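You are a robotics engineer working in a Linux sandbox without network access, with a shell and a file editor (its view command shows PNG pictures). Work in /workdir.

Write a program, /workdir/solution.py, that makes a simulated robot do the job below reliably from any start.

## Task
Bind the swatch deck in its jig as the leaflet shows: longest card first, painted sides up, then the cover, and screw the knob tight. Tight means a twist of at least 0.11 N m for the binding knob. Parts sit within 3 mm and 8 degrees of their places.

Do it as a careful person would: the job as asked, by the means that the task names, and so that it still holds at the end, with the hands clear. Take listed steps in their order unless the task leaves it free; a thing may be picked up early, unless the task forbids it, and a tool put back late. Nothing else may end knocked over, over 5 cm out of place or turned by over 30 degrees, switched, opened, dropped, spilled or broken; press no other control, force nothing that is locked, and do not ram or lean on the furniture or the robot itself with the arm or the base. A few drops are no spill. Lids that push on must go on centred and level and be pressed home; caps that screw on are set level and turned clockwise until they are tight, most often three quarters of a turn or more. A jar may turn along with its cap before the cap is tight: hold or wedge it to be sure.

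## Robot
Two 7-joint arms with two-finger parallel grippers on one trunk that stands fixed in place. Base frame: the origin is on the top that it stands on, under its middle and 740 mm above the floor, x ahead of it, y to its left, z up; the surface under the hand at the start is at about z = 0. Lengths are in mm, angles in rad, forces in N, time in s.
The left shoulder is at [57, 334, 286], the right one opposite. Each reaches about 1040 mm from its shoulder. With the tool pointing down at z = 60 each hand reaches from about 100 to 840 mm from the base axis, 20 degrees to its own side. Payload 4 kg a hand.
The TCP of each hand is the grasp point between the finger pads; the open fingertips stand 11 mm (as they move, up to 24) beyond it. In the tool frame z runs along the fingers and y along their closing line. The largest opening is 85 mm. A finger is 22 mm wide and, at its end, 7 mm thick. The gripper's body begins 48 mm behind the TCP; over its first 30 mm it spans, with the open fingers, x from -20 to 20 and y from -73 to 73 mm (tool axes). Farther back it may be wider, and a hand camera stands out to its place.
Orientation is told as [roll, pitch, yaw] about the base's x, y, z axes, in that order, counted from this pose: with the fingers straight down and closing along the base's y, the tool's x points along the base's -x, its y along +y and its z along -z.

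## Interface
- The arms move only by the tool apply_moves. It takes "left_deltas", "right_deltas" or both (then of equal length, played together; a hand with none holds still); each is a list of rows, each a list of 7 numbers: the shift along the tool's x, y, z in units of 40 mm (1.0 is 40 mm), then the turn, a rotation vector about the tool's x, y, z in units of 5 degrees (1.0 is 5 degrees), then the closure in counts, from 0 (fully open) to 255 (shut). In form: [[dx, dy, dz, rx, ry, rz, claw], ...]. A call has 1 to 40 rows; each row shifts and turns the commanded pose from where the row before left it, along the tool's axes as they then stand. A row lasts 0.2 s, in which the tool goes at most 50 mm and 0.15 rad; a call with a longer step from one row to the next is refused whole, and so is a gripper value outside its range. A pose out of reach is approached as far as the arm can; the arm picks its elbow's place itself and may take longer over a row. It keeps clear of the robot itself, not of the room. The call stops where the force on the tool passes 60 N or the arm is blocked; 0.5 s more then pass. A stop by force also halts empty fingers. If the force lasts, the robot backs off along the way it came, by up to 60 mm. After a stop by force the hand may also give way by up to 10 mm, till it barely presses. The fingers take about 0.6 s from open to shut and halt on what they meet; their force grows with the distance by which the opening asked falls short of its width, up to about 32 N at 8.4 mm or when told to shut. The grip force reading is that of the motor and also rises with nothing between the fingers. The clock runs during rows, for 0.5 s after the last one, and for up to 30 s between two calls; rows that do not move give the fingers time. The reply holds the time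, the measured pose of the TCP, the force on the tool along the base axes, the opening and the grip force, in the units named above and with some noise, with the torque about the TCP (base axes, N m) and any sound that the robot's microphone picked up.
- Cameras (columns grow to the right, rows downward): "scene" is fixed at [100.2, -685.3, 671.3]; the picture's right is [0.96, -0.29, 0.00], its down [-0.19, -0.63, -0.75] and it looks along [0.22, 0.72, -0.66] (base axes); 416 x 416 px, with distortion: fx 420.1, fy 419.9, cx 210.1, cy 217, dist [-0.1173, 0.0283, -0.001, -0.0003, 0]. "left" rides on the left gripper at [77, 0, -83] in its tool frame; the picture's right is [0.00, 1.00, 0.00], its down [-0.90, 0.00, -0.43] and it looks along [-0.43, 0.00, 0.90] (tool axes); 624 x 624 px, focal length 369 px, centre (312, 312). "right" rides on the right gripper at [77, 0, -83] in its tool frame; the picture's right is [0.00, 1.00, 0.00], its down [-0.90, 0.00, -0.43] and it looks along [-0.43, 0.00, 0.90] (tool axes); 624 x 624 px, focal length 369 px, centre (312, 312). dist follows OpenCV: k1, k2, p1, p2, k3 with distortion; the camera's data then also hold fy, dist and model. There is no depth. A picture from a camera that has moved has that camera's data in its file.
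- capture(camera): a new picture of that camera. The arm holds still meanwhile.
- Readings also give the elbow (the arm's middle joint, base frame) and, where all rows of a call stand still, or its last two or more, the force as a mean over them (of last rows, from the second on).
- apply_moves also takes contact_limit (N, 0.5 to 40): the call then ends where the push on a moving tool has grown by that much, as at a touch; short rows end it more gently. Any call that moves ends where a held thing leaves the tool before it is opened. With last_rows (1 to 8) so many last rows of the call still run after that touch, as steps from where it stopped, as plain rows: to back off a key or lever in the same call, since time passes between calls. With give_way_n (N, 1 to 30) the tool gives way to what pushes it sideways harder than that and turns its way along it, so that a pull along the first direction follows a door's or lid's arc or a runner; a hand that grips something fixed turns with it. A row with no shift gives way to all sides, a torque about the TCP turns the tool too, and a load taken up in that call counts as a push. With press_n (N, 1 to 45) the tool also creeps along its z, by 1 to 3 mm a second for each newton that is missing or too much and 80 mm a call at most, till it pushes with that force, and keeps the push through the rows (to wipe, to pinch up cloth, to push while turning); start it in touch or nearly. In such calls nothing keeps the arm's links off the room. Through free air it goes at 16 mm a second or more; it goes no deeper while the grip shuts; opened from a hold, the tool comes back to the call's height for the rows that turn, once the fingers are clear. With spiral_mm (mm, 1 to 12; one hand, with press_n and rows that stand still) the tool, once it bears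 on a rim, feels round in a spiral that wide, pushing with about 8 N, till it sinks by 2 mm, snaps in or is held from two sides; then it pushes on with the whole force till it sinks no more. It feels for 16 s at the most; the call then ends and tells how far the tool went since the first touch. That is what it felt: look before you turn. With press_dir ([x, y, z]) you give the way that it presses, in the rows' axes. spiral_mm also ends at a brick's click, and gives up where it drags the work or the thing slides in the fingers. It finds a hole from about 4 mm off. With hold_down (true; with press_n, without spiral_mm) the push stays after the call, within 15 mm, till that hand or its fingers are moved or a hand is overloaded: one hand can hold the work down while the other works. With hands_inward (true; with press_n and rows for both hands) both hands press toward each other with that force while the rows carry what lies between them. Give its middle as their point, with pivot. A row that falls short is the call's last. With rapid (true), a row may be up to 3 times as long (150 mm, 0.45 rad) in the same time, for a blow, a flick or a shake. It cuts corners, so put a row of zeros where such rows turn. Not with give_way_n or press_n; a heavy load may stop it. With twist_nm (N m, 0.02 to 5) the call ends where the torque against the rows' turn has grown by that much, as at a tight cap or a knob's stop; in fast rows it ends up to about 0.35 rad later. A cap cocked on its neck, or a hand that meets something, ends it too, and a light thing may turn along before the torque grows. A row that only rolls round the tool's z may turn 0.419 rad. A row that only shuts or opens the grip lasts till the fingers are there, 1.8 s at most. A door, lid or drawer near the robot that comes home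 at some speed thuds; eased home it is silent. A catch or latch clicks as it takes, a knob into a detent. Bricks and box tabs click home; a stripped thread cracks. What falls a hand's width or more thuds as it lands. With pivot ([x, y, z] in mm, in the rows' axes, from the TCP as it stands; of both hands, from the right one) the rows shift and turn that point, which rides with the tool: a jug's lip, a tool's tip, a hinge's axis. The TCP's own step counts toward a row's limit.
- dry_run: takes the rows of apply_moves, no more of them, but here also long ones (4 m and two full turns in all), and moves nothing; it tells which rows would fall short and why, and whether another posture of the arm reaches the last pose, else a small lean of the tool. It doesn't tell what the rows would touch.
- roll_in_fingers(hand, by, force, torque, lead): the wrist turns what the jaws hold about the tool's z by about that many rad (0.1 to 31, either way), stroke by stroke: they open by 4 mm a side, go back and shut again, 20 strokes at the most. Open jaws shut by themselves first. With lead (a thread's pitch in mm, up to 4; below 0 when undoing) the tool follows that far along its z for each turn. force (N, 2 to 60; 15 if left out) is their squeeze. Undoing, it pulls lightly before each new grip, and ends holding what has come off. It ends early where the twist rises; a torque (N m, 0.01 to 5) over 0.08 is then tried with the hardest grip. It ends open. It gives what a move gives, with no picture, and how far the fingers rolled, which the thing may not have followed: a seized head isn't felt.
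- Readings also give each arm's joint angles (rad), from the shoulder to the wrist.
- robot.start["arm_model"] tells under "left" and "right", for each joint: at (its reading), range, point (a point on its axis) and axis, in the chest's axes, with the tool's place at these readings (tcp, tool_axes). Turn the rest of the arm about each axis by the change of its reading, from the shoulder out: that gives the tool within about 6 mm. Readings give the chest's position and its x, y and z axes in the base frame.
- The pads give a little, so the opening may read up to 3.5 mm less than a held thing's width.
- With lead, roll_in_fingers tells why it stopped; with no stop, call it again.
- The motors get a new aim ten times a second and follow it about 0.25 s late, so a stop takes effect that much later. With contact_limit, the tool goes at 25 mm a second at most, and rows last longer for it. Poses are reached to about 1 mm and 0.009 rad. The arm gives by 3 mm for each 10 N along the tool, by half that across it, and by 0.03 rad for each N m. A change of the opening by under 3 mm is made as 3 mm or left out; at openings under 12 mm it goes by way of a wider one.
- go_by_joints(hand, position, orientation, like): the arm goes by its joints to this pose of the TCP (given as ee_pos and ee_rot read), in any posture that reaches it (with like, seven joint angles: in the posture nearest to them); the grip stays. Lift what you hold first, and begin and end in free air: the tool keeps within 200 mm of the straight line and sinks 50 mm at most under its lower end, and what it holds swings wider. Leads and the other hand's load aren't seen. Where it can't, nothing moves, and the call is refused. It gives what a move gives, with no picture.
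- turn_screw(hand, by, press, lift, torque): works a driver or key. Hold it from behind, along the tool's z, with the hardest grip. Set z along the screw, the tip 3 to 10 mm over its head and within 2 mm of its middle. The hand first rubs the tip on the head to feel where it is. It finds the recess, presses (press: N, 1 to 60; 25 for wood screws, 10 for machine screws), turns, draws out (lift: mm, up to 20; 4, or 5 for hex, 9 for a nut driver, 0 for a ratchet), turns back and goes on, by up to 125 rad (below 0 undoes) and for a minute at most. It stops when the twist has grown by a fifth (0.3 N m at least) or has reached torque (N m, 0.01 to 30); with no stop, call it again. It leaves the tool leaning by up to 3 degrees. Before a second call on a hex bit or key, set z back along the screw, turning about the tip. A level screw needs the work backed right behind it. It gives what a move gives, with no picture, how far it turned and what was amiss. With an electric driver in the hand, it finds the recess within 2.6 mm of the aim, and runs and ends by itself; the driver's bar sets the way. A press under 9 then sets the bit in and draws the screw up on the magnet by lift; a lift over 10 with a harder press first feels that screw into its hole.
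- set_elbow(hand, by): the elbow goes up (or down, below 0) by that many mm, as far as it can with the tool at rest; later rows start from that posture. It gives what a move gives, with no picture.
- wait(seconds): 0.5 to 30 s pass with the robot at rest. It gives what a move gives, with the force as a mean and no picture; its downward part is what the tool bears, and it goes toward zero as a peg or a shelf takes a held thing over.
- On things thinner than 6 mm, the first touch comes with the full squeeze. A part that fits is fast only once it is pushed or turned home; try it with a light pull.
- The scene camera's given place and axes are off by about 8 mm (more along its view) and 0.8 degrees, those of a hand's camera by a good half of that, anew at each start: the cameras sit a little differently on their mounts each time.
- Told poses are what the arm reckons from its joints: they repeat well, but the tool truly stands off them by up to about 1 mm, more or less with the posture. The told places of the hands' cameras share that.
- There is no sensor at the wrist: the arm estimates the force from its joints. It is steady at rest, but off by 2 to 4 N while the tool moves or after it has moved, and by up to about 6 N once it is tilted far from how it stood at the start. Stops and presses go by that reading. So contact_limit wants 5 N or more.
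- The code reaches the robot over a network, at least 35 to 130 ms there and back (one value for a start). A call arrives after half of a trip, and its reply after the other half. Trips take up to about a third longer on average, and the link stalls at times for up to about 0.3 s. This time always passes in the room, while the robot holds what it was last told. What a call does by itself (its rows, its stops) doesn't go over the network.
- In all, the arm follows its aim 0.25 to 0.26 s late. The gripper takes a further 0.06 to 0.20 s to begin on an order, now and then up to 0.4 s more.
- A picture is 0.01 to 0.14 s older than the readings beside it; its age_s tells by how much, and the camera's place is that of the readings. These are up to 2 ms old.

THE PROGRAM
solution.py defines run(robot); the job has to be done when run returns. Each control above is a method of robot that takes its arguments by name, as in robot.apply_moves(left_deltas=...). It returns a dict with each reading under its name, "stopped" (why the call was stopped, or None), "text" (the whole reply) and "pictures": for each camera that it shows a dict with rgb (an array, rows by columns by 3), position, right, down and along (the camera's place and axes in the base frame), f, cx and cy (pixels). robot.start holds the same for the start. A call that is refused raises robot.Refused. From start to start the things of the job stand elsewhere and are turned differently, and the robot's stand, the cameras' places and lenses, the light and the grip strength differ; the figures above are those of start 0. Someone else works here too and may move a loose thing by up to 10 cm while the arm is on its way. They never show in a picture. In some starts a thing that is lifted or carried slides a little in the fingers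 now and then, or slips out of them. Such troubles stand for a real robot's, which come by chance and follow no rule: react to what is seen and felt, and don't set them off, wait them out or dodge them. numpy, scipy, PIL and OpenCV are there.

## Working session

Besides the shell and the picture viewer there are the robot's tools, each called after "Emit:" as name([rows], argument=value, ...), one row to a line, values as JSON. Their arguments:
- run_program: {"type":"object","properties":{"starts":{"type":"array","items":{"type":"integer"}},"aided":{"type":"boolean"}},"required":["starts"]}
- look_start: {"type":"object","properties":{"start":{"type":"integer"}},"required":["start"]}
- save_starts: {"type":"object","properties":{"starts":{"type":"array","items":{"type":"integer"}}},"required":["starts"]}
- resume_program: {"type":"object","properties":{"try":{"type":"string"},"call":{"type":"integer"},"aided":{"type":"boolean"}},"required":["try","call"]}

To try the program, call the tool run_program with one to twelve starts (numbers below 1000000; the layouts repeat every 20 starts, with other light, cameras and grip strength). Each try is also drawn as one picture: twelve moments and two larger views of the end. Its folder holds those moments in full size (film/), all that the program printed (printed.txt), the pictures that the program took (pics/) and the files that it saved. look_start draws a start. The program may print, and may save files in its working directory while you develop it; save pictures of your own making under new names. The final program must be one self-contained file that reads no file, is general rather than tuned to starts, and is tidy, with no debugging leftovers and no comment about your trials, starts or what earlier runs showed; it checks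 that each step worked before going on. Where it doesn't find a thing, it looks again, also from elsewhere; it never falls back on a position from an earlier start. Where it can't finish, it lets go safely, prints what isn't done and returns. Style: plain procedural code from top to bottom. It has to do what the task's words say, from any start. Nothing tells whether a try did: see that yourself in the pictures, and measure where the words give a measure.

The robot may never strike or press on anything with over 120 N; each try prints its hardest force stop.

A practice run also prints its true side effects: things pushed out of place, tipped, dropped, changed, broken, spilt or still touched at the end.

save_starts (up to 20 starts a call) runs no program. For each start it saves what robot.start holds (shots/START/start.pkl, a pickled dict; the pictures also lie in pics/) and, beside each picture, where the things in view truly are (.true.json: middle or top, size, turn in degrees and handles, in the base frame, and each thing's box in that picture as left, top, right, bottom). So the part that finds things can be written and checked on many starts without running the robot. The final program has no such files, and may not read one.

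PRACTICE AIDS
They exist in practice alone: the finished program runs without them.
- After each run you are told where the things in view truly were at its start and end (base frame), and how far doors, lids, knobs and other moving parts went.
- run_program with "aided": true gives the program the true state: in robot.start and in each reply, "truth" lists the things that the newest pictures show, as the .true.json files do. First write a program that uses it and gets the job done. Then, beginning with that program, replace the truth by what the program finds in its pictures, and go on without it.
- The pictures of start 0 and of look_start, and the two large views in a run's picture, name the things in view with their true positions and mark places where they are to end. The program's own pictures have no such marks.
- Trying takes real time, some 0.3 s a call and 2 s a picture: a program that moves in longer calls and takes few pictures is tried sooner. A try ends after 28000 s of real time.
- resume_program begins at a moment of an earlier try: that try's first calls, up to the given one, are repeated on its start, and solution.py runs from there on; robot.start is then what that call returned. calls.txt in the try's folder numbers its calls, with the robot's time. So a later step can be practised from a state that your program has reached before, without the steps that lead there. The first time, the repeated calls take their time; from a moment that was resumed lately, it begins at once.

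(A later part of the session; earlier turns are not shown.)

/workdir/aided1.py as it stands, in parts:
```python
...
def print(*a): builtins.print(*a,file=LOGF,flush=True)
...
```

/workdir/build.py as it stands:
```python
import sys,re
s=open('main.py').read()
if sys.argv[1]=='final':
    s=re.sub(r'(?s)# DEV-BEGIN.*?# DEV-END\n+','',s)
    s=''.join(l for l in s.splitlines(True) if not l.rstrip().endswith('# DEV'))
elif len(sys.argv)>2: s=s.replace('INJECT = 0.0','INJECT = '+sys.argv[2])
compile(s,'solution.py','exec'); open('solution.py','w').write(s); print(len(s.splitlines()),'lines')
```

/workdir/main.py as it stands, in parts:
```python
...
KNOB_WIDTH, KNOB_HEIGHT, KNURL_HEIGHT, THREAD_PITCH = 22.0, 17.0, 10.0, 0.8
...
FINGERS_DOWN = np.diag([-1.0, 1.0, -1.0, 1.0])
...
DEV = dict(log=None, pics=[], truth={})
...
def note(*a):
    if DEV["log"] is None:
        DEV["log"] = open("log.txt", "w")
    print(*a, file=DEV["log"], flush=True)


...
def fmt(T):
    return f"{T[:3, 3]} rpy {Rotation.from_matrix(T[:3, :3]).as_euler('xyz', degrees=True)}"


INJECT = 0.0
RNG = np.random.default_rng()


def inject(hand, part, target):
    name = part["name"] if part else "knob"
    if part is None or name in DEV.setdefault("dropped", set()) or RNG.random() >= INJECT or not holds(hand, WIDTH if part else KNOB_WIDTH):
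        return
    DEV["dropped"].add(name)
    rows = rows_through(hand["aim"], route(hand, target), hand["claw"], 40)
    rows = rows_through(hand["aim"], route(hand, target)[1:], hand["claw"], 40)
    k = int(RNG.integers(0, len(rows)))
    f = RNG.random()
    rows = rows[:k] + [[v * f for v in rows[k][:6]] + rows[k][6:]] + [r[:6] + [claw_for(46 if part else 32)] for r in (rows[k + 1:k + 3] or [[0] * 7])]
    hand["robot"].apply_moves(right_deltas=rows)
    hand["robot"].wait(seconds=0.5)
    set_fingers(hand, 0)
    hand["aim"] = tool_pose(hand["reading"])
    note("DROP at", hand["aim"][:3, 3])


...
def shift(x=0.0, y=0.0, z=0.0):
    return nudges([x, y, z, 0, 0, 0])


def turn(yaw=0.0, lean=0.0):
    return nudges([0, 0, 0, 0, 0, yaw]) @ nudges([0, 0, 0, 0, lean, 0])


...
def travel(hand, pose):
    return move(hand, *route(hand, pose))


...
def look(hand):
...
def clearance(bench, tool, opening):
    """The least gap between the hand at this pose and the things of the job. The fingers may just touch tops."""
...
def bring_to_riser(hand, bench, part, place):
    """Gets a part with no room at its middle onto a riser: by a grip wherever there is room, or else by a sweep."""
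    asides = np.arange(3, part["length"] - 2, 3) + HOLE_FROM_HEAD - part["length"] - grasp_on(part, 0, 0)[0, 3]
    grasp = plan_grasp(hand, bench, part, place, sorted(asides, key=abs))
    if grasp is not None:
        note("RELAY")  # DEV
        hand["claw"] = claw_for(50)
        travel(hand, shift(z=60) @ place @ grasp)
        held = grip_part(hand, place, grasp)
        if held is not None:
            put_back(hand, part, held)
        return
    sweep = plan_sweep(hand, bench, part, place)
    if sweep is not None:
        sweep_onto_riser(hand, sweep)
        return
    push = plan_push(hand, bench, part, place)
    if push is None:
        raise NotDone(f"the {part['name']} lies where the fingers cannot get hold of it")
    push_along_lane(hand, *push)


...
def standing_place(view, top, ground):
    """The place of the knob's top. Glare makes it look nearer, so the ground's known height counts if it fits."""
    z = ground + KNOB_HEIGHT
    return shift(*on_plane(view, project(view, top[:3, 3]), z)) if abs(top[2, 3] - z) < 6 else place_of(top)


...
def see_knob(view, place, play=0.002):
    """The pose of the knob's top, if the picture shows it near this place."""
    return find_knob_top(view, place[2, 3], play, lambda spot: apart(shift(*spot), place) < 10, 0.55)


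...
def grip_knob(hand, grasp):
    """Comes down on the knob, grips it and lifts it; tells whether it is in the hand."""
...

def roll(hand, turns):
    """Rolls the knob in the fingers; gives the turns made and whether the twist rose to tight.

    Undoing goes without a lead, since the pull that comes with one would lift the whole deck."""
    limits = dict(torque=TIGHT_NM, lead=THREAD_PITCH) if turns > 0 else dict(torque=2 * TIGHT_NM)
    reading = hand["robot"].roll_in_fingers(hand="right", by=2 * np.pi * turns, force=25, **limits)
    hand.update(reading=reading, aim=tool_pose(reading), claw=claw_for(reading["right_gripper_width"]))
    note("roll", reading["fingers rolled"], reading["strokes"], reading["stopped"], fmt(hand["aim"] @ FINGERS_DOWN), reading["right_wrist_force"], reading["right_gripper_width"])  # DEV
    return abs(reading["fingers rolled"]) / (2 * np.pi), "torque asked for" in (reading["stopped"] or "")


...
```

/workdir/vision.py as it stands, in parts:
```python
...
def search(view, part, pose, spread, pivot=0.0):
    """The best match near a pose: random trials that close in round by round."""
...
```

Emit:
resume_program(try="080_start1009", call=357, aided=true)

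```text
start 1009: the program ran to its end; ended at 1418 s after 582 calls; force stops 0; side effects: none; picture: runs/097_start1009/film.png
truly, at the start (base frame, mm): umber swatch card middle [354.0, 27.0, 15.0], turned -90.0 degrees; sienna swatch card middle [254.0, -207.0, 15.0], turned -90.0 degrees; sap swatch card middle [362.0, -339.0, 15.0], turned -90.0 degrees; leaf swatch card middle [366.0, 159.0, 15.0], turned -90.0 degrees; viridian swatch card middle [370.0, -141.0, 15.0], turned -90.0 degrees; cerulean swatch card middle [374.0, -273.0, 15.0], turned -90.0 degrees; ultramarine swatch card middle [234.0, 93.0, 15.0], turned -90.0 degrees; violet swatch card middle [382.0, 93.0, 15.0], turned -90.0 degrees; rose swatch card middle [226.0, -273.0, 15.0], turned -90.0 degrees; alizarin swatch card middle [222.0, -141.0, 15.0], turned -90.0 degrees; burnt orange swatch card middle [218.0, 159.0, 15.0], turned -90.0 degrees; gold swatch card middle [214.0, -339.0, 15.0], turned -90.0 degrees; lemon swatch card middle [402.0, -207.0, 15.0], turned -90.0 degrees; deck cover middle [207.0, 27.0, 16.0], turned -90.0 degrees; binding knob middle [433.0, -21.0, 15.0], turned 104.0 degrees; swatch leaflet middle [574.0, -54.0, 133.0], turned -90.0 degrees
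truly, at the end (base frame, mm): umber swatch card middle [302.0, -58.0, 23.0], turned -90.0 degrees; sienna swatch card middle [305.0, -58.0, 25.0], turned -90.0 degrees; sap swatch card middle [309.0, -58.0, 27.0], turned -90.0 degrees; leaf swatch card middle [313.0, -58.0, 29.0], turned -90.0 degrees; viridian swatch card middle [317.0, -58.0, 31.0], turned -90.0 degrees; cerulean swatch card middle [321.0, -58.0, 33.0], turned -90.0 degrees; ultramarine swatch card middle [326.0, -58.0, 35.0], turned -90.0 degrees; violet swatch card middle [330.0, -58.0, 37.0], turned -90.0 degrees; rose swatch card middle [333.0, -58.0, 39.0], turned -89.0 degrees; alizarin swatch card middle [337.0, -58.0, 41.0], turned -89.0 degrees; burnt orange swatch card middle [341.0, -57.0, 43.0], turned -89.0 degrees; gold swatch card middle [345.0, -57.0, 45.0], turned -89.0 degrees; lemon swatch card middle [349.0, -57.0, 47.0], turned -89.0 degrees; deck cover middle [354.0, -57.0, 49.0], turned -89.0 degrees; binding knob middle [375.0, -58.0, 59.0], turned 69.0 degrees; deck back middle [298.0, -58.0, 37.0], turned -90.0 degrees
0 ([58, 37, 15], 0, 0) ([58, 36, 15], 0, 0)
1 ([91, -31, 10], 55, 56) ([32, -24, 17], 90, 90) ([57, -29, 17], 90, 90) ([54, -30, 15], 0, 0)
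2 ([38, 12, 17], 90, 90) ([53, -33, 17], 90, 90) ([54, -30, 15], 0, 0)
3 ([47, 3, 15], 180, 180) ([54, -33, 17], 90, 90) ([51, -54, 17], 90, 90) ([53, -30, 15], 0, 0)
4 ([93, 24, 10], 60, 56) ([55, -31, 16], 60, 56) ([55, -28, 15], 0, 0)
5 ([40, -19, 17], 90, 90) ([58, -33, 17], 90, 90) ([48, -62, 15], 180, 180) ([52, -45, 16], 55, 56) ([56, -28, 15], 0, 0)
6 ([39, 10, 15], 180, 180) ([54, -32, 17], 90, 90) ([54, -30, 15], 0, 0)
7 ([94, -22, 11], 90, 90) ([56, -27, 17], 90, 90) ([55, -29, 15], 0, 0)
done
```

```bash
cd /workdir && cp main.py main_v17.py; grep -v "  pic\|^disc\|^post" runs/097_start1009/log.txt | cut -c1-235 | sed 's/the commanded.*//' | awk '/==== drop 2/{p=1} /==== drop 5/{p=0} /==== drop 7/{p=1} p'; head -8 runs/097_start1009/log.txt | cut -c1-200
```

```text
==== drop 2
FALLEN tilt 180 yaw 0 [421.32 -53.76  14.5 ] score 536 TRUE [422.0, -54.0, 15.0] yaw 36.0 tilt 180 z [6.0, 23.0]
right [414.53 -53.76  32.72] rpy [  0.   -17.19   0.  ] clearance 3.2 then [0. 0. 0.] rpy [   0.   63. -100.]
grip 21.6
FALLEN tilt 90 yaw -98 [428.25 -90.2   16.9 ] score 502 TRUE [429.0, -90.0, 17.0] yaw -9.0 tilt 90 z [2.0, 33.0]
right [429.59 -79.99  32.72] rpy [  0.   -17.19 -97.5 ] clearance 2.0 then [0. 0. 0.] rpy [   0.   63. -100.]
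grip 21.6
   MOVE [427.06 -99.62  28.83] rpy [ -0.    63.   -99.96] err [15.67 -0.   -7.74] [ 2.54  1.44 -0.28] [0.4, -5.3, 5.3] stopped in row 2 (right hand): the held thing left the tool; 
FALLEN tilt 90 yaw 83 [ 424.79 -111.76   16.9 ] score 513 TRUE [426.0, -111.0, 17.0] yaw -5.0 tilt 90 z [2.0, 33.0]
right [ 423.44 -121.97   32.72] rpy [  0.   -17.19  82.5 ] clearance 3.2 then [0. 0. 0.] rpy [   0.   63. -100.]
grip 21.1
knob grasp [427.24 -87.5   34.  ] rpy [0. 0. 0.] clearance 6.872139571715628
grip 21.6
==== drop 3
FALLEN tilt 56 yaw 52 [466.36 -34.48  10.14] score 1004 TRUE [467.0, -34.0, 10.0] yaw 171.0 tilt 60 z [-8.0, 28.0]
right [459.98 -38.7   30.5 ] rpy [ 0.   0.  22.5] clearance 1.6 then [-425.87 -178.07   30.5 ] rpy [   0.    0. -130.]
grip 24.0
FALLEN tilt 56 yaw -98 [427.55 -89.53  16.14] score 945 TRUE [429.0, -89.0, 16.0] yaw 19.0 tilt 60 z [-2.0, 34.0]
right [428.82 -79.92  32.72] rpy [  0.   -17.19 -97.5 ] clearance 1.5 then [0. 0. 0.] rpy [   0.     38.81 -100.  ]
grip 21.1
knob grasp [428.09 -86.18  34.  ] rpy [0. 0. 0.] clearance 6.872139571715628
grip 21.6
==== drop 4
FALLEN tilt 90 yaw 22 [412.38 -77.69  16.9 ] score 596 TRUE [414.0, -77.0, 17.0] yaw 112.0 tilt 90 z [3.0, 31.0]
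right [409.14 -79.03  30.5 ] rpy [ 0.   0.  -7.5] clearance 3.2 then [-286.48 -302.61   30.5 ] rpy [   0.    0. -130.]
grip 23.5
FALLEN tilt 90 yaw -98 [431.22 -91.23  16.9 ] score 489 TRUE [432.0, -91.0, 17.0] yaw -9.0 tilt 90 z [1.0, 32.0]
right [432.57 -81.02  32.72] rpy [  0.   -17.19 -97.5 ] clearance 3.2 then [0. 0. 0.] rpy [   0.   63. -100.]
grip 21.1
   MOVE [426.97 -99.86  48.83] rpy [ -0.    63.   -99.96] err [ 1.   -0.39 -0.4 ] [1.08 3.45 1.98] [-0.2, -3.5, 6.0] stopped in row 14 (right hand): the held thing left the tool; 
FALLEN tilt 180 yaw 0 [ 421.17 -120.29   14.5 ] score 530 TRUE [422.0, -120.0, 15.0] yaw 35.0 tilt 180 z [6.0, 23.0]
right [ 421.17 -120.29   30.5 ] rpy [ 0.  0. 90.] clearance 1.7 then [0. 0. 0.] rpy [   0.   63. -100.]
grip 22.1
FALLEN tilt 56 yaw -128 [ 424.76 -102.74   16.14] score 946 TRUE [426.0, -103.0, 16.0] yaw 132.0 tilt 55 z [-1.0, 33.0]
right [430.67 -95.05  32.72] rpy [   0.    -17.19 -127.5 ] clearance 3.2 then [0. 0. 0.] rpy [   0.     38.81 -100.  ]
grip 21.6
knob grasp [428.78 -86.56  34.  ] rpy [0. 0. 0.] clearance 6.872139571715628
grip 22.1
==== drop 7
===== knob t 1218.3
roll 12.566 5 None [374.1 -58.6  79.9] rpy [  0.57   2.12 179.97] [-0.6, -1.4, 1.5] 31.7
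roll 12.566 6 None [374.1 -57.9  80.6] rpy [  0.     2.46 179.79] [1.1, -1.3, 1.0] 31.9
roll 7.592 5 the twist at the wrist rose to the torque asked for [374.3 -58.6  82.1] rpy [-1.38  0.23 94.48] [-1.1, -3.7, 2.5] 31.9
roll 0.035 2 the twist at the wrist rose to the torque asked for [374.  -58.7  82.1] rpy [-1.32 -0.11 84.8 ] [1.2, -2.0, 0.1] 31.9
deck [-0.56  0.91  0.  ] rpy [0.   0.   2.34] score 0.95 knob [-0.45  0.03  1.23] TRUE [298.0, -59.0, 37.0] yaw -88.0 tilt 0 z [18.0, 56.0]
squeeze -44.0 36.0 21.3 [-1.7, 0.3, 5.3]
settle 1.8
squeeze -115.0 36.0 17.2 [0.8, -1.1, 2.3]
  pic 0 t 373.0
disc [431.66 -21.51  24.28] rpy [-0. -0. -0.] share 0.88 marks 0.003 TRUE [433.0, -21.0, 15.0] yaw 104.0 tilt 0 z [6.0, 23.0]
  pic 1 t 376.5
post [374.75 -57.43  55.  ] r 2.62 share 0.94 eye [374.65 -58.02 155.86]
  pic 2 t 379.1
disc [429.67 -21.2   27.93] rpy [ 0.   -0.    0.01] share 0.54 marks 0.003 TRUE [433.0, -21.0, 15.0] yaw 104.0 tilt 0 z [6.0, 23.0]
knob grasp [432.01 -21.29  34.  ] rpy [0. 0. 0.] clearance 6.872139571715628
  pic 3 t 382.5
```

```bash
cd /workdir && python3 - <<'E'
s=open('main.py').read()
def rep(a,b):
    global s
    assert s.count(a)==1,(s.count(a),a)
    s=s.replace(a,b)
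a=s.index('    travel(hand, shift(z=60) @ place @ grasp)\n    view = look(hand)\n    top = see_knob'); b=s.index('def roll(hand, turns):')
s=s[:a]+'''    for yaw in (0, -0.8):
        travel(hand, shift(z=60) @ place @ turn(yaw) @ grasp)
        view = look(hand)
        top = see_knob(view, place)
        note("knob grasp", fmt(place @ grasp @ FINGERS_DOWN), "clearance", clearance(bench, place @ grasp, 34))  # DEV
        if top is not None:
            return grip_knob(hand, standing_place(view, top, place[2, 3] - KNOB_HEIGHT) @ grasp)
    return False


'''+s[b:]
rep("INJECT = 0.0\n","INJECT = 0.0\nKNOB_INJECT = 0.0\n")
rep('''if part is None or name in DEV.setdefault("dropped", set()) or RNG.random() >= INJECT or''','''if name in DEV.setdefault("dropped", set()) or RNG.random() >= (INJECT if part else KNOB_INJECT) or''')
open('main.py','w').write(s)
b=open('build.py').read()
b=b.replace("elif len(sys.argv)>2: s=s.replace('INJECT = 0.0','INJECT = '+sys.argv[2])","elif len(sys.argv)>2: s=s.replace('\\nINJECT = 0.0','\\nINJECT = '+sys.argv[2]).replace('KNOB_INJECT = 0.0','KNOB_INJECT = '+(sys.argv[3:] or ['0.0'])[0])")
open('build.py','w').write(b)
E
python3 build.py dev 0.0 1.0; grep -n "INJECT =" solution.py
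cat > kn.py <<'E'
import sys,glob,re
for d in sorted(glob.glob(f'runs/{sys.argv[1]}_start*')):
    t=open(d+'/log.txt').read(); t=t[t.find('===== knob'):]
    ev=[]
    for l in t.splitlines():
        if l.startswith('FALLEN'):
            m=re.search(r'tilt (\d+).*score (-?\d+).*?(?:tilt (\d+) z|$)',l); ev.append(f'F{m[1]}/{m[3]}({m[2]})')
        elif 'left the tool' in l: ev.append('SLIP')
        elif 'MOVE' in l: ev.append('stop')
        elif l.split()[:1] in (['DROP'],['seat'],['UNDO'],['RESEAT'],['right']): ev.append(l.split()[0])
    print(d[5:],open(d+'/printed.txt').read().strip()[:60],'|',*ev)
E
```

```text
1348 lines
71:INJECT = 0.0
72:KNOB_INJECT = 1.0
```

Emit:
run_program(starts=[1052,1177,1086,1010,1184,1082,1037,1149,1130,1032,1102,126], aided=true)

```text
start 1052: the program ran to its end; ended at 686 s after 472 calls; force stops 0; side effects: none; picture: runs/098_start1052/film.png
truly, at the start (base frame, mm): umber swatch card middle [404.0, -23.0, 15.0], turned -90.0 degrees; sienna swatch card middle [304.0, -257.0, 15.0], turned -90.0 degrees; sap swatch card middle [412.0, -389.0, 15.0], turned -90.0 degrees; leaf swatch card middle [416.0, 109.0, 15.0], turned -90.0 degrees; viridian swatch card middle [420.0, -191.0, 15.0], turned -90.0 degrees; cerulean swatch card middle [424.0, -323.0, 15.0], turned -90.0 degrees; ultramarine swatch card middle [284.0, 43.0, 15.0], turned -90.0 degrees; violet swatch card middle [432.0, 43.0, 15.0], turned -90.0 degrees; rose swatch card middle [276.0, -323.0, 15.0], turned -90.0 degrees; alizarin swatch card middle [272.0, -191.0, 15.0], turned -90.0 degrees; burnt orange swatch card middle [268.0, 109.0, 15.0], turned -90.0 degrees; gold swatch card middle [264.0, -389.0, 15.0],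 turned -90.0 degrees; lemon swatch card middle [452.0, -257.0, 15.0], turned -90.0 degrees; deck cover middle [257.0, -23.0, 16.0], turned -90.0 degrees; binding knob middle [468.0, -102.0, 15.0], turned 100.0 degrees; swatch leaflet middle [623.0, -155.0, 133.0], turned -89.0 degrees
truly, at the end (base frame, mm): umber swatch card middle [352.0, -106.0, 23.0], turned -91.0 degrees; sienna swatch card middle [356.0, -106.0, 25.0], turned -91.0 degrees; sap swatch card middle [360.0, -106.0, 27.0], turned -91.0 degrees; leaf swatch card middle [364.0, -106.0, 29.0], turned -91.0 degrees; viridian swatch card middle [368.0, -106.0, 31.0], turned -91.0 degrees; cerulean swatch card middle [372.0, -106.0, 33.0], turned -91.0 degrees; ultramarine swatch card middle [376.0, -106.0, 35.0], turned -91.0 degrees; violet swatch card middle [380.0, -106.0, 37.0], turned -91.0 degrees; rose swatch card middle [384.0, -106.0, 39.0], turned -91.0 degrees; alizarin swatch card middle [388.0, -106.0, 41.0], turned -91.0 degrees; burnt orange swatch card middle [392.0, -106.0, 43.0], turned -91.0 degrees; gold swatch card middle [396.0, -106.0, 45.0], turned -91.0 degrees; lemon swatch card middle [400.0, -106.0, 47.0], turned -91.0 degrees; deck cover middle [405.0, -106.0, 49.0], turned -90.0 degrees; binding knob middle [425.0, -107.0, 59.0], turned -125.0 degrees; deck back middle [348.0, -106.0, 37.0], turned -91.0 degrees
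The deck is bound and the knob is tight.

start 1177: the program ran to its end; ended at 742 s after 492 calls; force stops 0; side effects: none; picture: runs/098_start1177/film.png
truly, at the start (base frame, mm): umber swatch card middle [304.0, 127.0, 15.0], turned -90.0 degrees; sienna swatch card middle [204.0, -107.0, 15.0], turned -90.0 degrees; sap swatch card middle [312.0, -239.0, 15.0], turned -90.0 degrees; leaf swatch card middle [316.0, 259.0, 15.0], turned -90.0 degrees; viridian swatch card middle [320.0, -41.0, 15.0], turned -90.0 degrees; cerulean swatch card middle [324.0, -173.0, 15.0], turned -90.0 degrees; ultramarine swatch card middle [184.0, 193.0, 15.0], turned -90.0 degrees; violet swatch card middle [332.0, 193.0, 15.0], turned -90.0 degrees; rose swatch card middle [176.0, -173.0, 15.0], turned -90.0 degrees; alizarin swatch card middle [172.0, -41.0, 15.0], turned -90.0 degrees; burnt orange swatch card middle [168.0, 259.0, 15.0], turned -90.0 degrees; gold swatch card middle [164.0, -239.0, 15.0], turned -90.0 degrees; lemon swatch card middle [352.0, -107.0, 15.0], turned -90.0 degrees; deck cover middle [157.0, 127.0, 16.0], turned -90.0 degrees; binding knob middle [372.0, 53.0, 15.0], turned -41.0 degrees; swatch leaflet middle [534.0, -2.0, 133.0], turned -90.0 degrees
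truly, at the end (base frame, mm): umber swatch card middle [251.0, 43.0, 23.0], turned -90.0 degrees; sienna swatch card middle [255.0, 43.0, 25.0], turned -90.0 degrees; sap swatch card middle [259.0, 42.0, 27.0], turned -90.0 degrees; leaf swatch card middle [264.0, 42.0, 29.0], turned -90.0 degrees; viridian swatch card middle [268.0, 43.0, 31.0], turned -90.0 degrees; cerulean swatch card middle [272.0, 43.0, 33.0], turned -90.0 degrees; ultramarine swatch card middle [276.0, 43.0, 35.0], turned -90.0 degrees; violet swatch card middle [280.0, 43.0, 37.0], turned -90.0 degrees; rose swatch card middle [283.0, 43.0, 39.0], turned -90.0 degrees; alizarin swatch card middle [287.0, 43.0, 41.0], turned -90.0 degrees; burnt orange swatch card middle [292.0, 43.0, 43.0], turned -90.0 degrees; gold swatch card middle [296.0, 43.0, 45.0], turned -90.0 degrees; lemon swatch card middle [299.0, 43.0, 47.0], turned -90.0 degrees; deck cover middle [304.0, 43.0, 49.0], turned -91.0 degrees; binding knob middle [325.0, 43.0, 59.0], turned -97.0 degrees; deck back middle [248.0, 42.0, 37.0], turned -90.0 degrees
The deck is bound and the knob is tight.

start 1086: the program ran to its end; ended at 729 s after 493 calls; force stops 0; side effects: none; picture: runs/098_start1086/film.png
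truly, at the start (base frame, mm): umber swatch card middle [354.0, -23.0, 15.0], turned -90.0 degrees; sienna swatch card middle [254.0, -257.0, 15.0], turned -90.0 degrees; sap swatch card middle [362.0, -389.0, 15.0], turned -90.0 degrees; leaf swatch card middle [366.0, 109.0, 15.0], turned -90.0 degrees; viridian swatch card middle [370.0, -191.0, 15.0], turned -90.0 degrees; cerulean swatch card middle [374.0, -323.0, 15.0], turned -90.0 degrees; ultramarine swatch card middle [234.0, 43.0, 15.0], turned -90.0 degrees; violet swatch card middle [382.0, 43.0, 15.0], turned -90.0 degrees; rose swatch card middle [226.0, -323.0, 15.0], turned -90.0 degrees; alizarin swatch card middle [222.0, -191.0, 15.0], turned -90.0 degrees; burnt orange swatch card middle [218.0, 109.0, 15.0], turned -90.0 degrees; gold swatch card middle [214.0, -389.0, 15.0], turned -90.0 degrees; lemon swatch card middle [402.0, -257.0, 15.0], turned -90.0 degrees; deck cover middle [207.0, -23.0, 16.0], turned -90.0 degrees; binding knob middle [421.0, -136.0, 15.0], turned -30.0 degrees; swatch leaflet middle [570.0, -130.0, 133.0], turned -90.0 degrees
truly, at the end (base frame, mm): umber swatch card middle [302.0, -107.0, 23.0], turned -90.0 degrees; sienna swatch card middle [306.0, -106.0, 25.0], turned -90.0 degrees; sap swatch card middle [310.0, -106.0, 27.0], turned -90.0 degrees; leaf swatch card middle [314.0, -106.0, 29.0], turned -90.0 degrees; viridian swatch card middle [318.0, -107.0, 31.0], turned -90.0 degrees; cerulean swatch card middle [322.0, -106.0, 33.0], turned -90.0 degrees; ultramarine swatch card middle [325.0, -106.0, 35.0], turned -90.0 degrees; violet swatch card middle [330.0, -106.0, 37.0], turned -90.0 degrees; rose swatch card middle [334.0, -106.0,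 39.0], turned -90.0 degrees; alizarin swatch card middle [338.0, -106.0, 41.0], turned -90.0 degrees; burnt orange swatch card middle [342.0, -106.0, 43.0], turned -90.0 degrees; gold swatch card middle [345.0, -106.0, 45.0], turned -90.0 degrees; lemon swatch card middle [349.0, -106.0, 47.0], turned -90.0 degrees; deck cover middle [354.0, -106.0, 49.0], turned -90.0 degrees; binding knob middle [375.0, -106.0, 59.0], turned 78.0 degrees; deck back middle [298.0, -106.0, 37.0], turned -90.0 degrees
The deck is bound and the knob is tight.

start 1010: the program ran to its end; ended at 654 s after 446 calls; force stops 0; side effects: none; picture: runs/098_start1010/film.png
truly, at the start (base frame, mm): umber swatch card middle [354.0, 27.0, 15.0], turned -90.0 degrees; sienna swatch card middle [254.0, -207.0, 15.0], turned -90.0 degrees; sap swatch card middle [362.0, -339.0, 15.0], turned -90.0 degrees; leaf swatch card middle [366.0, 159.0, 15.0], turned -90.0 degrees; viridian swatch card middle [370.0, -141.0, 15.0], turned -90.0 degrees; cerulean swatch card middle [374.0, -273.0, 15.0], turned -90.0 degrees; ultramarine swatch card middle [234.0, 93.0, 15.0], turned -90.0 degrees; violet swatch card middle [382.0, 93.0, 15.0], turned -90.0 degrees; rose swatch card middle [226.0, -273.0, 15.0], turned -90.0 degrees; alizarin swatch card middle [222.0, -141.0, 15.0], turned -90.0 degrees; burnt orange swatch card middle [218.0, 159.0, 15.0], turned -90.0 degrees; gold swatch card middle [214.0, -339.0, 15.0], turned -90.0 degrees; lemon swatch card middle [402.0, -207.0, 15.0], turned -90.0 degrees; deck cover middle [207.0, 27.0, 16.0], turned -90.0 degrees; binding knob middle [436.0, -98.0, 15.0], turned 3.0 degrees; swatch leaflet middle [574.0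, -54.0, 133.0], turned -91.0 degrees
truly, at the end (base frame, mm): umber swatch card middle [302.0, -56.0, 23.0], turned -91.0 degrees; sienna swatch card middle [306.0, -57.0, 25.0], turned -91.0 degrees; sap swatch card middle [311.0, -57.0, 27.0], turned -91.0 degrees; leaf swatch card middle [314.0, -57.0, 29.0], turned -91.0 degrees; viridian swatch card middle [318.0, -57.0, 31.0], turned -91.0 degrees; cerulean swatch card middle [323.0, -57.0, 33.0], turned -91.0 degrees; ultramarine swatch card middle [326.0, -57.0, 35.0], turned -91.0 degrees; violet swatch card middle [330.0, -57.0, 37.0], turned -90.0 degrees; rose swatch card middle [334.0, -57.0, 39.0], turned -90.0 degrees; alizarin swatch card middle [338.0, -57.0, 41.0], turned -90.0 degrees; burnt orange swatch card middle [342.0, -56.0, 43.0], turned -90.0 degrees; gold swatch card middle [346.0, -56.0, 45.0], turned -90.0 degrees; lemon swatch card middle [350.0, -56.0, 47.0], turned -90.0 degrees; deck cover middle [354.0, -56.0, 49.0], turned -90.0 degrees; binding knob middle [375.0, -57.0, 59.0], turned 132.0 degrees; deck back middle [298.0, -56.0, 37.0], turned -91.0 degrees
The deck is bound and the knob is tight.

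start 1184: the program ran to its end; ended at 609 s after 415 calls; force stops 0; side effects: none; picture: runs/098_start1184/film.png
truly, at the start (base frame, mm): umber swatch card middle [404.0, 127.0, 15.0], turned -90.0 degrees; sienna swatch card middle [304.0, -107.0, 15.0], turned -90.0 degrees; sap swatch card middle [412.0, -239.0, 15.0], turned -90.0 degrees; leaf swatch card middle [416.0, 259.0, 15.0], turned -90.0 degrees; viridian swatch card middle [420.0, -41.0, 15.0], turned -90.0 degrees; cerulean swatch card middle [424.0, -173.0, 15.0], turned -90.0 degrees; ultramarine swatch card middle [284.0, 193.0, 15.0], turned -90.0 degrees; violet swatch card middle [432.0, 193.0, 15.0], turned -90.0 degrees; rose swatch card middle [276.0, -173.0, 15.0], turned -90.0 degrees; alizarin swatch card middle [272.0, -41.0, 15.0], turned -90.0 degrees; burnt orange swatch card middle [268.0, 259.0, 15.0], turned -90.0 degrees; gold swatch card middle [264.0, -239.0, 15.0], turned -90.0 degrees; lemon swatch card middle [452.0, -107.0, 15.0], turned -90.0 degrees; deck cover middle [257.0, 127.0, 16.0], turned -90.0 degrees; binding knob middle [466.0, 50.0, 15.0], turned -122.0 degrees; swatch leaflet middle [625.0, 10.0, 133.0], turned -90.0 degrees
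truly, at the end (base frame, mm): umber swatch card middle [352.0, 42.0, 23.0], turned -90.0 degrees; sienna swatch card middle [356.0, 42.0, 25.0], turned -90.0 degrees; sap swatch card middle [359.0, 42.0, 27.0], turned -89.0 degrees; leaf swatch card middle [363.0, 42.0, 29.0], turned -90.0 degrees; viridian swatch card middle [367.0, 42.0, 31.0], turned -90.0 degrees; cerulean swatch card middle [371.0, 42.0, 33.0], turned -90.0 degrees; ultramarine swatch card middle [376.0, 42.0, 35.0], turned -89.0 degrees; violet swatch card middle [380.0, 42.0, 37.0], turned -89.0 degrees; rose swatch card middle [384.0, 43.0, 39.0], turned -90.0 degrees; alizarin swatch card middle [387.0, 43.0, 41.0], turned -91.0 degrees; burnt orange swatch card middle [391.0, 43.0, 43.0], turned -91.0 degrees; gold swatch card middle [396.0, 43.0, 45.0], turned -91.0 degrees; lemon swatch card middle [400.0, 43.0, 47.0], turned -91.0 degrees; deck cover middle [404.0, 43.0, 49.0], turned -91.0 degrees; binding knob middle [424.0, 43.0, 59.0], turned 106.0 degrees; deck back middle [347.0, 42.0, 37.0], turned -90.0 degrees
The deck is bound and the knob is tight.

start 1082: the program ran to its end; ended at 698 s after 466 calls; force stops 0; side effects: none; picture: runs/098_start1082/film.png
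truly, at the start (base frame, mm): umber swatch card middle [354.0, 127.0, 15.0], turned -90.0 degrees; sienna swatch card middle [254.0, -107.0, 15.0], turned -90.0 degrees; sap swatch card middle [362.0, -239.0, 15.0], turned -90.0 degrees; leaf swatch card middle [366.0, 259.0, 15.0], turned -90.0 degrees; viridian swatch card middle [370.0, -41.0, 15.0], turned -90.0 degrees; cerulean swatch card middle [374.0, -173.0, 15.0], turned -90.0 degrees; ultramarine swatch card middle [234.0, 193.0, 15.0], turned -90.0 degrees; violet swatch card middle [382.0, 193.0, 15.0], turned -90.0 degrees; rose swatch card middle [226.0, -173.0, 15.0], turned -90.0 degrees; alizarin swatch card middle [222.0, -41.0, 15.0], turned -90.0 degrees; burnt orange swatch card middle [218.0, 259.0, 15.0], turned -90.0 degrees; gold swatch card middle [214.0, -239.0, 15.0], turned -90.0 degrees; lemon swatch card middle [402.0, -107.0, 15.0], turned -90.0 degrees; deck cover middle [207.0, 127.0, 16.0], turned -90.0 degrees; binding knob middle [429.0, 43.0, 15.0], turned 90.0 degrees; swatch leaflet middle [574.0, 27.0, 133.0], turned -88.0 degrees
truly, at the end (base frame, mm): umber swatch card middle [302.0, 43.0, 23.0], turned -91.0 degrees; sienna swatch card middle [306.0, 43.0, 25.0], turned -91.0 degrees; sap swatch card middle [310.0, 43.0, 27.0], turned -91.0 degrees; leaf swatch card middle [314.0, 43.0, 29.0], turned -91.0 degrees; viridian swatch card middle [319.0, 44.0, 31.0], turned -90.0 degrees; cerulean swatch card middle [323.0, 44.0, 33.0], turned -90.0 degrees; ultramarine swatch card middle [327.0, 44.0, 35.0], turned -90.0 degrees; violet swatch card middle [331.0, 44.0, 37.0], turned -90.0 degrees; rose swatch card middle [335.0, 44.0, 39.0], turned -90.0 degrees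; alizarin swatch card middle [338.0, 44.0, 41.0], turned -90.0 degrees; burnt orange swatch card middle [342.0, 44.0, 43.0], turned -90.0 degrees; gold swatch card middle [346.0, 44.0, 45.0], turned -91.0 degrees; lemon swatch card middle [351.0, 44.0, 47.0], turned -91.0 degrees; deck cover middle [355.0, 44.0, 49.0], turned -91.0 degrees; binding knob middle [375.0, 43.0, 59.0], turned 48.0 degrees; deck back middle [298.0, 44.0, 37.0], turned -90.0 degrees
The deck is bound and the knob is tight.

start 1037: the program ran to its end; ended at 686 s after 456 calls; force stops 0; side effects: none; picture: runs/098_start1037/film.png
truly, at the start (base frame, mm): umber swatch card middle [304.0, 127.0, 15.0], turned -90.0 degrees; sienna swatch card middle [204.0, -107.0, 15.0], turned -90.0 degrees; sap swatch card middle [312.0, -239.0, 15.0], turned -90.0 degrees; leaf swatch card middle [316.0, 259.0, 15.0], turned -90.0 degrees; viridian swatch card middle [320.0, -41.0, 15.0], turned -90.0 degrees; cerulean swatch card middle [324.0, -173.0, 15.0], turned -90.0 degrees; ultramarine swatch card middle [184.0, 193.0, 15.0], turned -90.0 degrees; violet swatch card middle [332.0, 193.0, 15.0], turned -90.0 degrees; rose swatch card middle [176.0, -173.0, 15.0], turned -90.0 degrees; alizarin swatch card middle [172.0, -41.0, 15.0], turned -90.0 degrees; burnt orange swatch card middle [168.0, 259.0, 15.0], turned -90.0 degrees; gold swatch card middle [164.0, -239.0, 15.0], turned -90.0 degrees; lemon swatch card middle [352.0, -107.0, 15.0], turned -90.0 degrees; deck cover middle [157.0, 127.0, 16.0], turned -90.0 degrees; binding knob middle [372.0, 53.0, 15.0], turned -41.0 degrees; swatch leaflet middle [534.0, -2.0, 133.0], turned -90.0 degrees
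truly, at the end (base frame, mm): umber swatch card middle [252.0, 43.0, 23.0], turned -90.0 degrees; sienna swatch card middle [256.0, 43.0, 25.0], turned -90.0 degrees; sap swatch card middle [260.0, 43.0, 27.0], turned -90.0 degrees; leaf swatch card middle [264.0, 43.0, 29.0], turned -90.0 degrees; viridian swatch card middle [268.0, 43.0, 31.0], turned -90.0 degrees; cerulean swatch card middle [272.0, 43.0, 33.0], turned -90.0 degrees; ultramarine swatch card middle [276.0, 43.0, 35.0], turned -90.0 degrees; violet swatch card middle [280.0, 43.0, 37.0], turned -91.0 degrees; rose swatch card middle [284.0, 43.0, 39.0], turned -91.0 degrees; alizarin swatch card middle [288.0, 43.0, 41.0], turned -91.0 degrees; burnt orange swatch card middle [292.0, 43.0, 43.0], turned -91.0 degrees; gold swatch card middle [296.0, 43.0, 45.0], turned -91.0 degrees; lemon swatch card middle [300.0, 43.0, 47.0], turned -91.0 degrees; deck cover middle [305.0, 43.0, 49.0], turned -90.0 degrees; binding knob middle [325.0, 43.0, 59.0], turned 170.0 degrees; deck back middle [248.0, 43.0, 37.0], turned -90.0 degrees
The deck is bound and the knob is tight.

start 1149: the program ran to its end; ended at 707 s after 484 calls; force stops 0; side effects: none; picture: runs/098_start1149/film.png
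truly, at the start (base frame, mm): umber swatch card middle [354.0, 27.0, 15.0], turned -90.0 degrees; sienna swatch card middle [254.0, -207.0, 15.0], turned -90.0 degrees; sap swatch card middle [362.0, -339.0, 15.0], turned -90.0 degrees; leaf swatch card middle [366.0, 159.0, 15.0], turned -90.0 degrees; viridian swatch card middle [370.0, -141.0, 15.0], turned -90.0 degrees; cerulean swatch card middle [374.0, -273.0, 15.0], turned -90.0 degrees; ultramarine swatch card middle [234.0, 93.0, 15.0], turned -90.0 degrees; violet swatch card middle [382.0, 93.0, 15.0], turned -90.0 degrees; rose swatch card middle [226.0, -273.0, 15.0], turned -90.0 degrees; alizarin swatch card middle [222.0, -141.0, 15.0], turned -90.0 degrees; burnt orange swatch card middle [218.0, 159.0, 15.0], turned -90.0 degrees; gold swatch card middle [214.0, -339.0, 15.0], turned -90.0 degrees; lemon swatch card middle [402.0, -207.0, 15.0], turned -90.0 degrees; deck cover middle [207.0, 27.0, 16.0], turned -90.0 degrees; binding knob middle [433.0, -21.0, 15.0], turned 104.0 degrees; swatch leaflet middle [574.0, -54.0, 133.0], turned -90.0 degrees
truly, at the end (base frame, mm): umber swatch card middle [302.0, -57.0, 23.0], turned -90.0 degrees; sienna swatch card middle [307.0, -57.0, 25.0], turned -90.0 degrees; sap swatch card middle [311.0, -57.0, 27.0], turned -90.0 degrees; leaf swatch card middle [314.0, -57.0, 29.0], turned -90.0 degrees; viridian swatch card middle [319.0, -57.0, 31.0], turned -90.0 degrees; cerulean swatch card middle [323.0, -57.0, 33.0], turned -90.0 degrees; ultramarine swatch card middle [327.0, -57.0, 35.0], turned -90.0 degrees; violet swatch card middle [331.0, -57.0, 37.0], turned -90.0 degrees; rose swatch card middle [334.0, -57.0, 39.0], turned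 -91.0 degrees; alizarin swatch card middle [339.0, -57.0, 41.0], turned -91.0 degrees; burnt orange swatch card middle [343.0, -57.0, 43.0], turned -90.0 degrees; gold swatch card middle [347.0, -57.0, 45.0], turned -90.0 degrees; lemon swatch card middle [351.0, -57.0, 47.0], turned -90.0 degrees; deck cover middle [355.0, -57.0, 49.0], turned -90.0 degrees; binding knob middle [375.0, -57.0, 59.0], turned 108.0 degrees; deck back middle [298.0, -57.0, 37.0], turned -90.0 degrees
The deck is bound and the knob is tight.

start 1130: the program ran to its end; ended at 634 s after 430 calls; force stops 0; side effects: none; picture: runs/098_start1130/film.png
truly, at the start (base frame, mm): umber swatch card middle [354.0, 27.0, 15.0], turned -90.0 degrees; sienna swatch card middle [254.0, -207.0, 15.0], turned -90.0 degrees; sap swatch card middle [362.0, -339.0, 15.0], turned -90.0 degrees; leaf swatch card middle [366.0, 159.0, 15.0], turned -90.0 degrees; viridian swatch card middle [370.0, -141.0, 15.0], turned -90.0 degrees; cerulean swatch card middle [374.0, -273.0, 15.0], turned -90.0 degrees; ultramarine swatch card middle [234.0, 93.0, 15.0], turned -90.0 degrees; violet swatch card middle [382.0, 93.0, 15.0], turned -90.0 degrees; rose swatch card middle [226.0, -273.0, 15.0], turned -90.0 degrees; alizarin swatch card middle [222.0, -141.0, 15.0], turned -90.0 degrees; burnt orange swatch card middle [218.0, 159.0, 15.0], turned -90.0 degrees; gold swatch card middle [214.0, -339.0, 15.0], turned -90.0 degrees; lemon swatch card middle [402.0, -207.0, 15.0], turned -90.0 degrees; deck cover middle [207.0, 27.0, 16.0], turned -90.0 degrees; binding knob middle [436.0, -98.0, 15.0], turned 3.0 degrees; swatch leaflet middle [574.0, -54.0, 133.0], turned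 -91.0 degrees
truly, at the end (base frame, mm): umber swatch card middle [302.0, -58.0, 23.0], turned -89.0 degrees; sienna swatch card middle [306.0, -58.0, 25.0], turned -89.0 degrees; sap swatch card middle [310.0, -58.0, 27.0], turned -89.0 degrees; leaf swatch card middle [315.0, -58.0, 29.0], turned -89.0 degrees; viridian swatch card middle [318.0, -58.0, 31.0], turned -89.0 degrees; cerulean swatch card middle [322.0, -58.0, 33.0], turned -89.0 degrees; ultramarine swatch card middle [326.0, -58.0, 35.0], turned -89.0 degrees; violet swatch card middle [331.0, -58.0, 37.0], turned -89.0 degrees; rose swatch card middle [334.0, -57.0, 39.0], turned -89.0 degrees; alizarin swatch card middle [338.0, -57.0, 41.0], turned -89.0 degrees; burnt orange swatch card middle [343.0, -57.0, 43.0], turned -89.0 degrees; gold swatch card middle [346.0, -57.0, 45.0], turned -90.0 degrees; lemon swatch card middle [350.0, -57.0, 47.0], turned -90.0 degrees; deck cover middle [354.0, -57.0, 49.0], turned -91.0 degrees; binding knob middle [375.0, -57.0, 59.0], turned -132.0 degrees; deck back middle [298.0, -58.0, 37.0], turned -90.0 degrees
The deck is bound and the knob is tight.

start 1032: the program ran to its end; ended at 775 s after 501 calls; force stops 0; side effects: none; picture: runs/098_start1032/film.png
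truly, at the start (base frame, mm): umber swatch card middle [404.0, -23.0, 15.0], turned -90.0 degrees; sienna swatch card middle [304.0, -257.0, 15.0], turned -90.0 degrees; sap swatch card middle [412.0, -389.0, 15.0], turned -90.0 degrees; leaf swatch card middle [416.0, 109.0, 15.0], turned -90.0 degrees; viridian swatch card middle [420.0, -191.0, 15.0], turned -90.0 degrees; cerulean swatch card middle [424.0, -323.0, 15.0], turned -90.0 degrees; ultramarine swatch card middle [284.0, 43.0, 15.0], turned -90.0 degrees; violet swatch card middle [432.0, 43.0, 15.0], turned -90.0 degrees; rose swatch card middle [276.0, -323.0, 15.0], turned -90.0 degrees; alizarin swatch card middle [272.0, -191.0, 15.0], turned -90.0 degrees; burnt orange swatch card middle [268.0, 109.0, 15.0], turned -90.0 degrees; gold swatch card middle [264.0, -389.0, 15.0], turned -90.0 degrees; lemon swatch card middle [452.0, -257.0, 15.0], turned -90.0 degrees; deck cover middle [257.0, -23.0, 16.0], turned -90.0 degrees; binding knob middle [468.0, -102.0, 15.0], turned 100.0 degrees; swatch leaflet middle [623.0, -155.0, 133.0], turned -89.0 degrees
truly, at the end (base frame, mm): umber swatch card middle [351.0, -106.0, 23.0], turned -91.0 degrees; sienna swatch card middle [355.0, -106.0, 25.0], turned -91.0 degrees; sap swatch card middle [360.0, -106.0, 27.0], turned -91.0 degrees; leaf swatch card middle [363.0, -106.0, 29.0], turned -91.0 degrees; viridian swatch card middle [367.0, -106.0, 31.0], turned -91.0 degrees; cerulean swatch card middle [372.0, -106.0, 33.0], turned -91.0 degrees; ultramarine swatch card middle [376.0, -106.0, 35.0], turned -91.0 degrees; violet swatch card middle [380.0, -106.0, 37.0], turned -91.0 degrees; rose swatch card middle [384.0, -106.0,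 39.0], turned -91.0 degrees; alizarin swatch card middle [388.0, -106.0, 41.0], turned -91.0 degrees; burnt orange swatch card middle [392.0, -106.0, 43.0], turned -91.0 degrees; gold swatch card middle [396.0, -106.0, 45.0], turned -91.0 degrees; lemon swatch card middle [400.0, -106.0, 47.0], turned -91.0 degrees; deck cover middle [405.0, -106.0, 49.0], turned -91.0 degrees; binding knob middle [425.0, -107.0, 59.0], turned -66.0 degrees; deck back middle [348.0, -106.0, 37.0], turned -91.0 degrees
The deck is bound and the knob is tight.

start 1102: the program ran to its end; ended at 702 s after 477 calls; force stops 0; side effects: none; picture: runs/098_start1102/film.png
truly, at the start (base frame, mm): umber swatch card middle [354.0, 127.0, 15.0], turned -90.0 degrees; sienna swatch card middle [254.0, -107.0, 15.0], turned -90.0 degrees; sap swatch card middle [362.0, -239.0, 15.0], turned -90.0 degrees; leaf swatch card middle [366.0, 259.0, 15.0], turned -90.0 degrees; viridian swatch card middle [370.0, -41.0, 15.0], turned -90.0 degrees; cerulean swatch card middle [374.0, -173.0, 15.0], turned -90.0 degrees; ultramarine swatch card middle [234.0, 193.0, 15.0], turned -90.0 degrees; violet swatch card middle [382.0, 193.0, 15.0], turned -90.0 degrees; rose swatch card middle [226.0, -173.0, 15.0], turned -90.0 degrees; alizarin swatch card middle [222.0, -41.0, 15.0], turned -90.0 degrees; burnt orange swatch card middle [218.0, 259.0, 15.0], turned -90.0 degrees; gold swatch card middle [214.0, -239.0, 15.0], turned -90.0 degrees; lemon swatch card middle [402.0, -107.0, 15.0], turned -90.0 degrees; deck cover middle [207.0, 127.0, 16.0], turned -90.0 degrees; binding knob middle [429.0, 43.0, 15.0], turned 90.0 degrees; swatch leaflet middle [574.0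, 27.0, 133.0], turned -88.0 degrees
truly, at the end (base frame, mm): umber swatch card middle [302.0, 43.0, 23.0], turned -90.0 degrees; sienna swatch card middle [306.0, 43.0, 25.0], turned -90.0 degrees; sap swatch card middle [310.0, 44.0, 27.0], turned -90.0 degrees; leaf swatch card middle [314.0, 44.0, 29.0], turned -90.0 degrees; viridian swatch card middle [318.0, 43.0, 31.0], turned -90.0 degrees; cerulean swatch card middle [322.0, 43.0, 33.0], turned -90.0 degrees; ultramarine swatch card middle [326.0, 44.0, 35.0], turned -90.0 degrees; violet swatch card middle [330.0, 44.0, 37.0], turned -90.0 degrees; rose swatch card middle [334.0, 44.0, 39.0], turned -90.0 degrees; alizarin swatch card middle [338.0, 44.0, 41.0], turned -90.0 degrees; burnt orange swatch card middle [341.0, 44.0, 43.0], turned -90.0 degrees; gold swatch card middle [345.0, 44.0, 45.0], turned -90.0 degrees; lemon swatch card middle [349.0, 44.0, 47.0], turned -90.0 degrees; deck cover middle [354.0, 44.0, 49.0], turned -89.0 degrees; binding knob middle [375.0, 44.0, 59.0], turned 109.0 degrees; deck back middle [298.0, 44.0, 37.0], turned -90.0 degrees
The deck is bound and the knob is tight.

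start 126: the program ran to its end; ended at 719 s after 497 calls; force stops 0; side effects: none; picture: runs/098_start126/film.png
truly, at the start (base frame, mm): umber swatch card middle [354.0, -23.0, 15.0], turned -90.0 degrees; sienna swatch card middle [254.0, -257.0, 15.0], turned -90.0 degrees; sap swatch card middle [362.0, -389.0, 15.0], turned -90.0 degrees; leaf swatch card middle [366.0, 109.0, 15.0], turned -90.0 degrees; viridian swatch card middle [370.0, -191.0, 15.0], turned -90.0 degrees; cerulean swatch card middle [374.0, -323.0, 15.0], turned -90.0 degrees; ultramarine swatch card middle [234.0, 43.0, 15.0], turned -90.0 degrees; violet swatch card middle [382.0, 43.0, 15.0], turned -90.0 degrees; rose swatch card middle [226.0, -323.0, 15.0], turned -90.0 degrees; alizarin swatch card middle [222.0, -191.0, 15.0], turned -90.0 degrees; burnt orange swatch card middle [218.0, 109.0, 15.0], turned -90.0 degrees; gold swatch card middle [214.0, -389.0, 15.0], turned -90.0 degrees; lemon swatch card middle [402.0, -257.0, 15.0], turned -90.0 degrees; deck cover middle [207.0, -23.0, 16.0], turned -90.0 degrees; binding knob middle [421.0, -136.0, 15.0], turned -30.0 degrees; swatch leaflet middle [570.0, -130.0, 133.0], turned -90.0 degrees
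truly, at the end (base frame, mm): umber swatch card middle [302.0, -107.0, 23.0], turned -90.0 degrees; sienna swatch card middle [306.0, -107.0, 25.0], turned -90.0 degrees; sap swatch card middle [310.0, -107.0, 27.0], turned -90.0 degrees; leaf swatch card middle [314.0, -107.0, 29.0], turned -90.0 degrees; viridian swatch card middle [318.0, -107.0, 31.0], turned -90.0 degrees; cerulean swatch card middle [322.0, -107.0, 33.0], turned -90.0 degrees; ultramarine swatch card middle [326.0, -107.0, 35.0], turned -90.0 degrees; violet swatch card middle [331.0, -107.0, 37.0], turned -90.0 degrees; rose swatch card middle [334.0, -107.0, 39.0], turned -90.0 degrees; alizarin swatch card middle [338.0, -107.0, 41.0], turned -90.0 degrees; burnt orange swatch card middle [342.0, -107.0, 43.0], turned -89.0 degrees; gold swatch card middle [346.0, -107.0, 45.0], turned -91.0 degrees; lemon swatch card middle [350.0, -107.0, 47.0], turned -90.0 degrees; deck cover middle [355.0, -107.0, 49.0], turned -91.0 degrees; binding knob middle [375.0, -107.0, 59.0], turned 142.0 degrees; deck back middle [298.0, -107.0, 37.0], turned -90.0 degrees
The deck is bound and the knob is tight.
```

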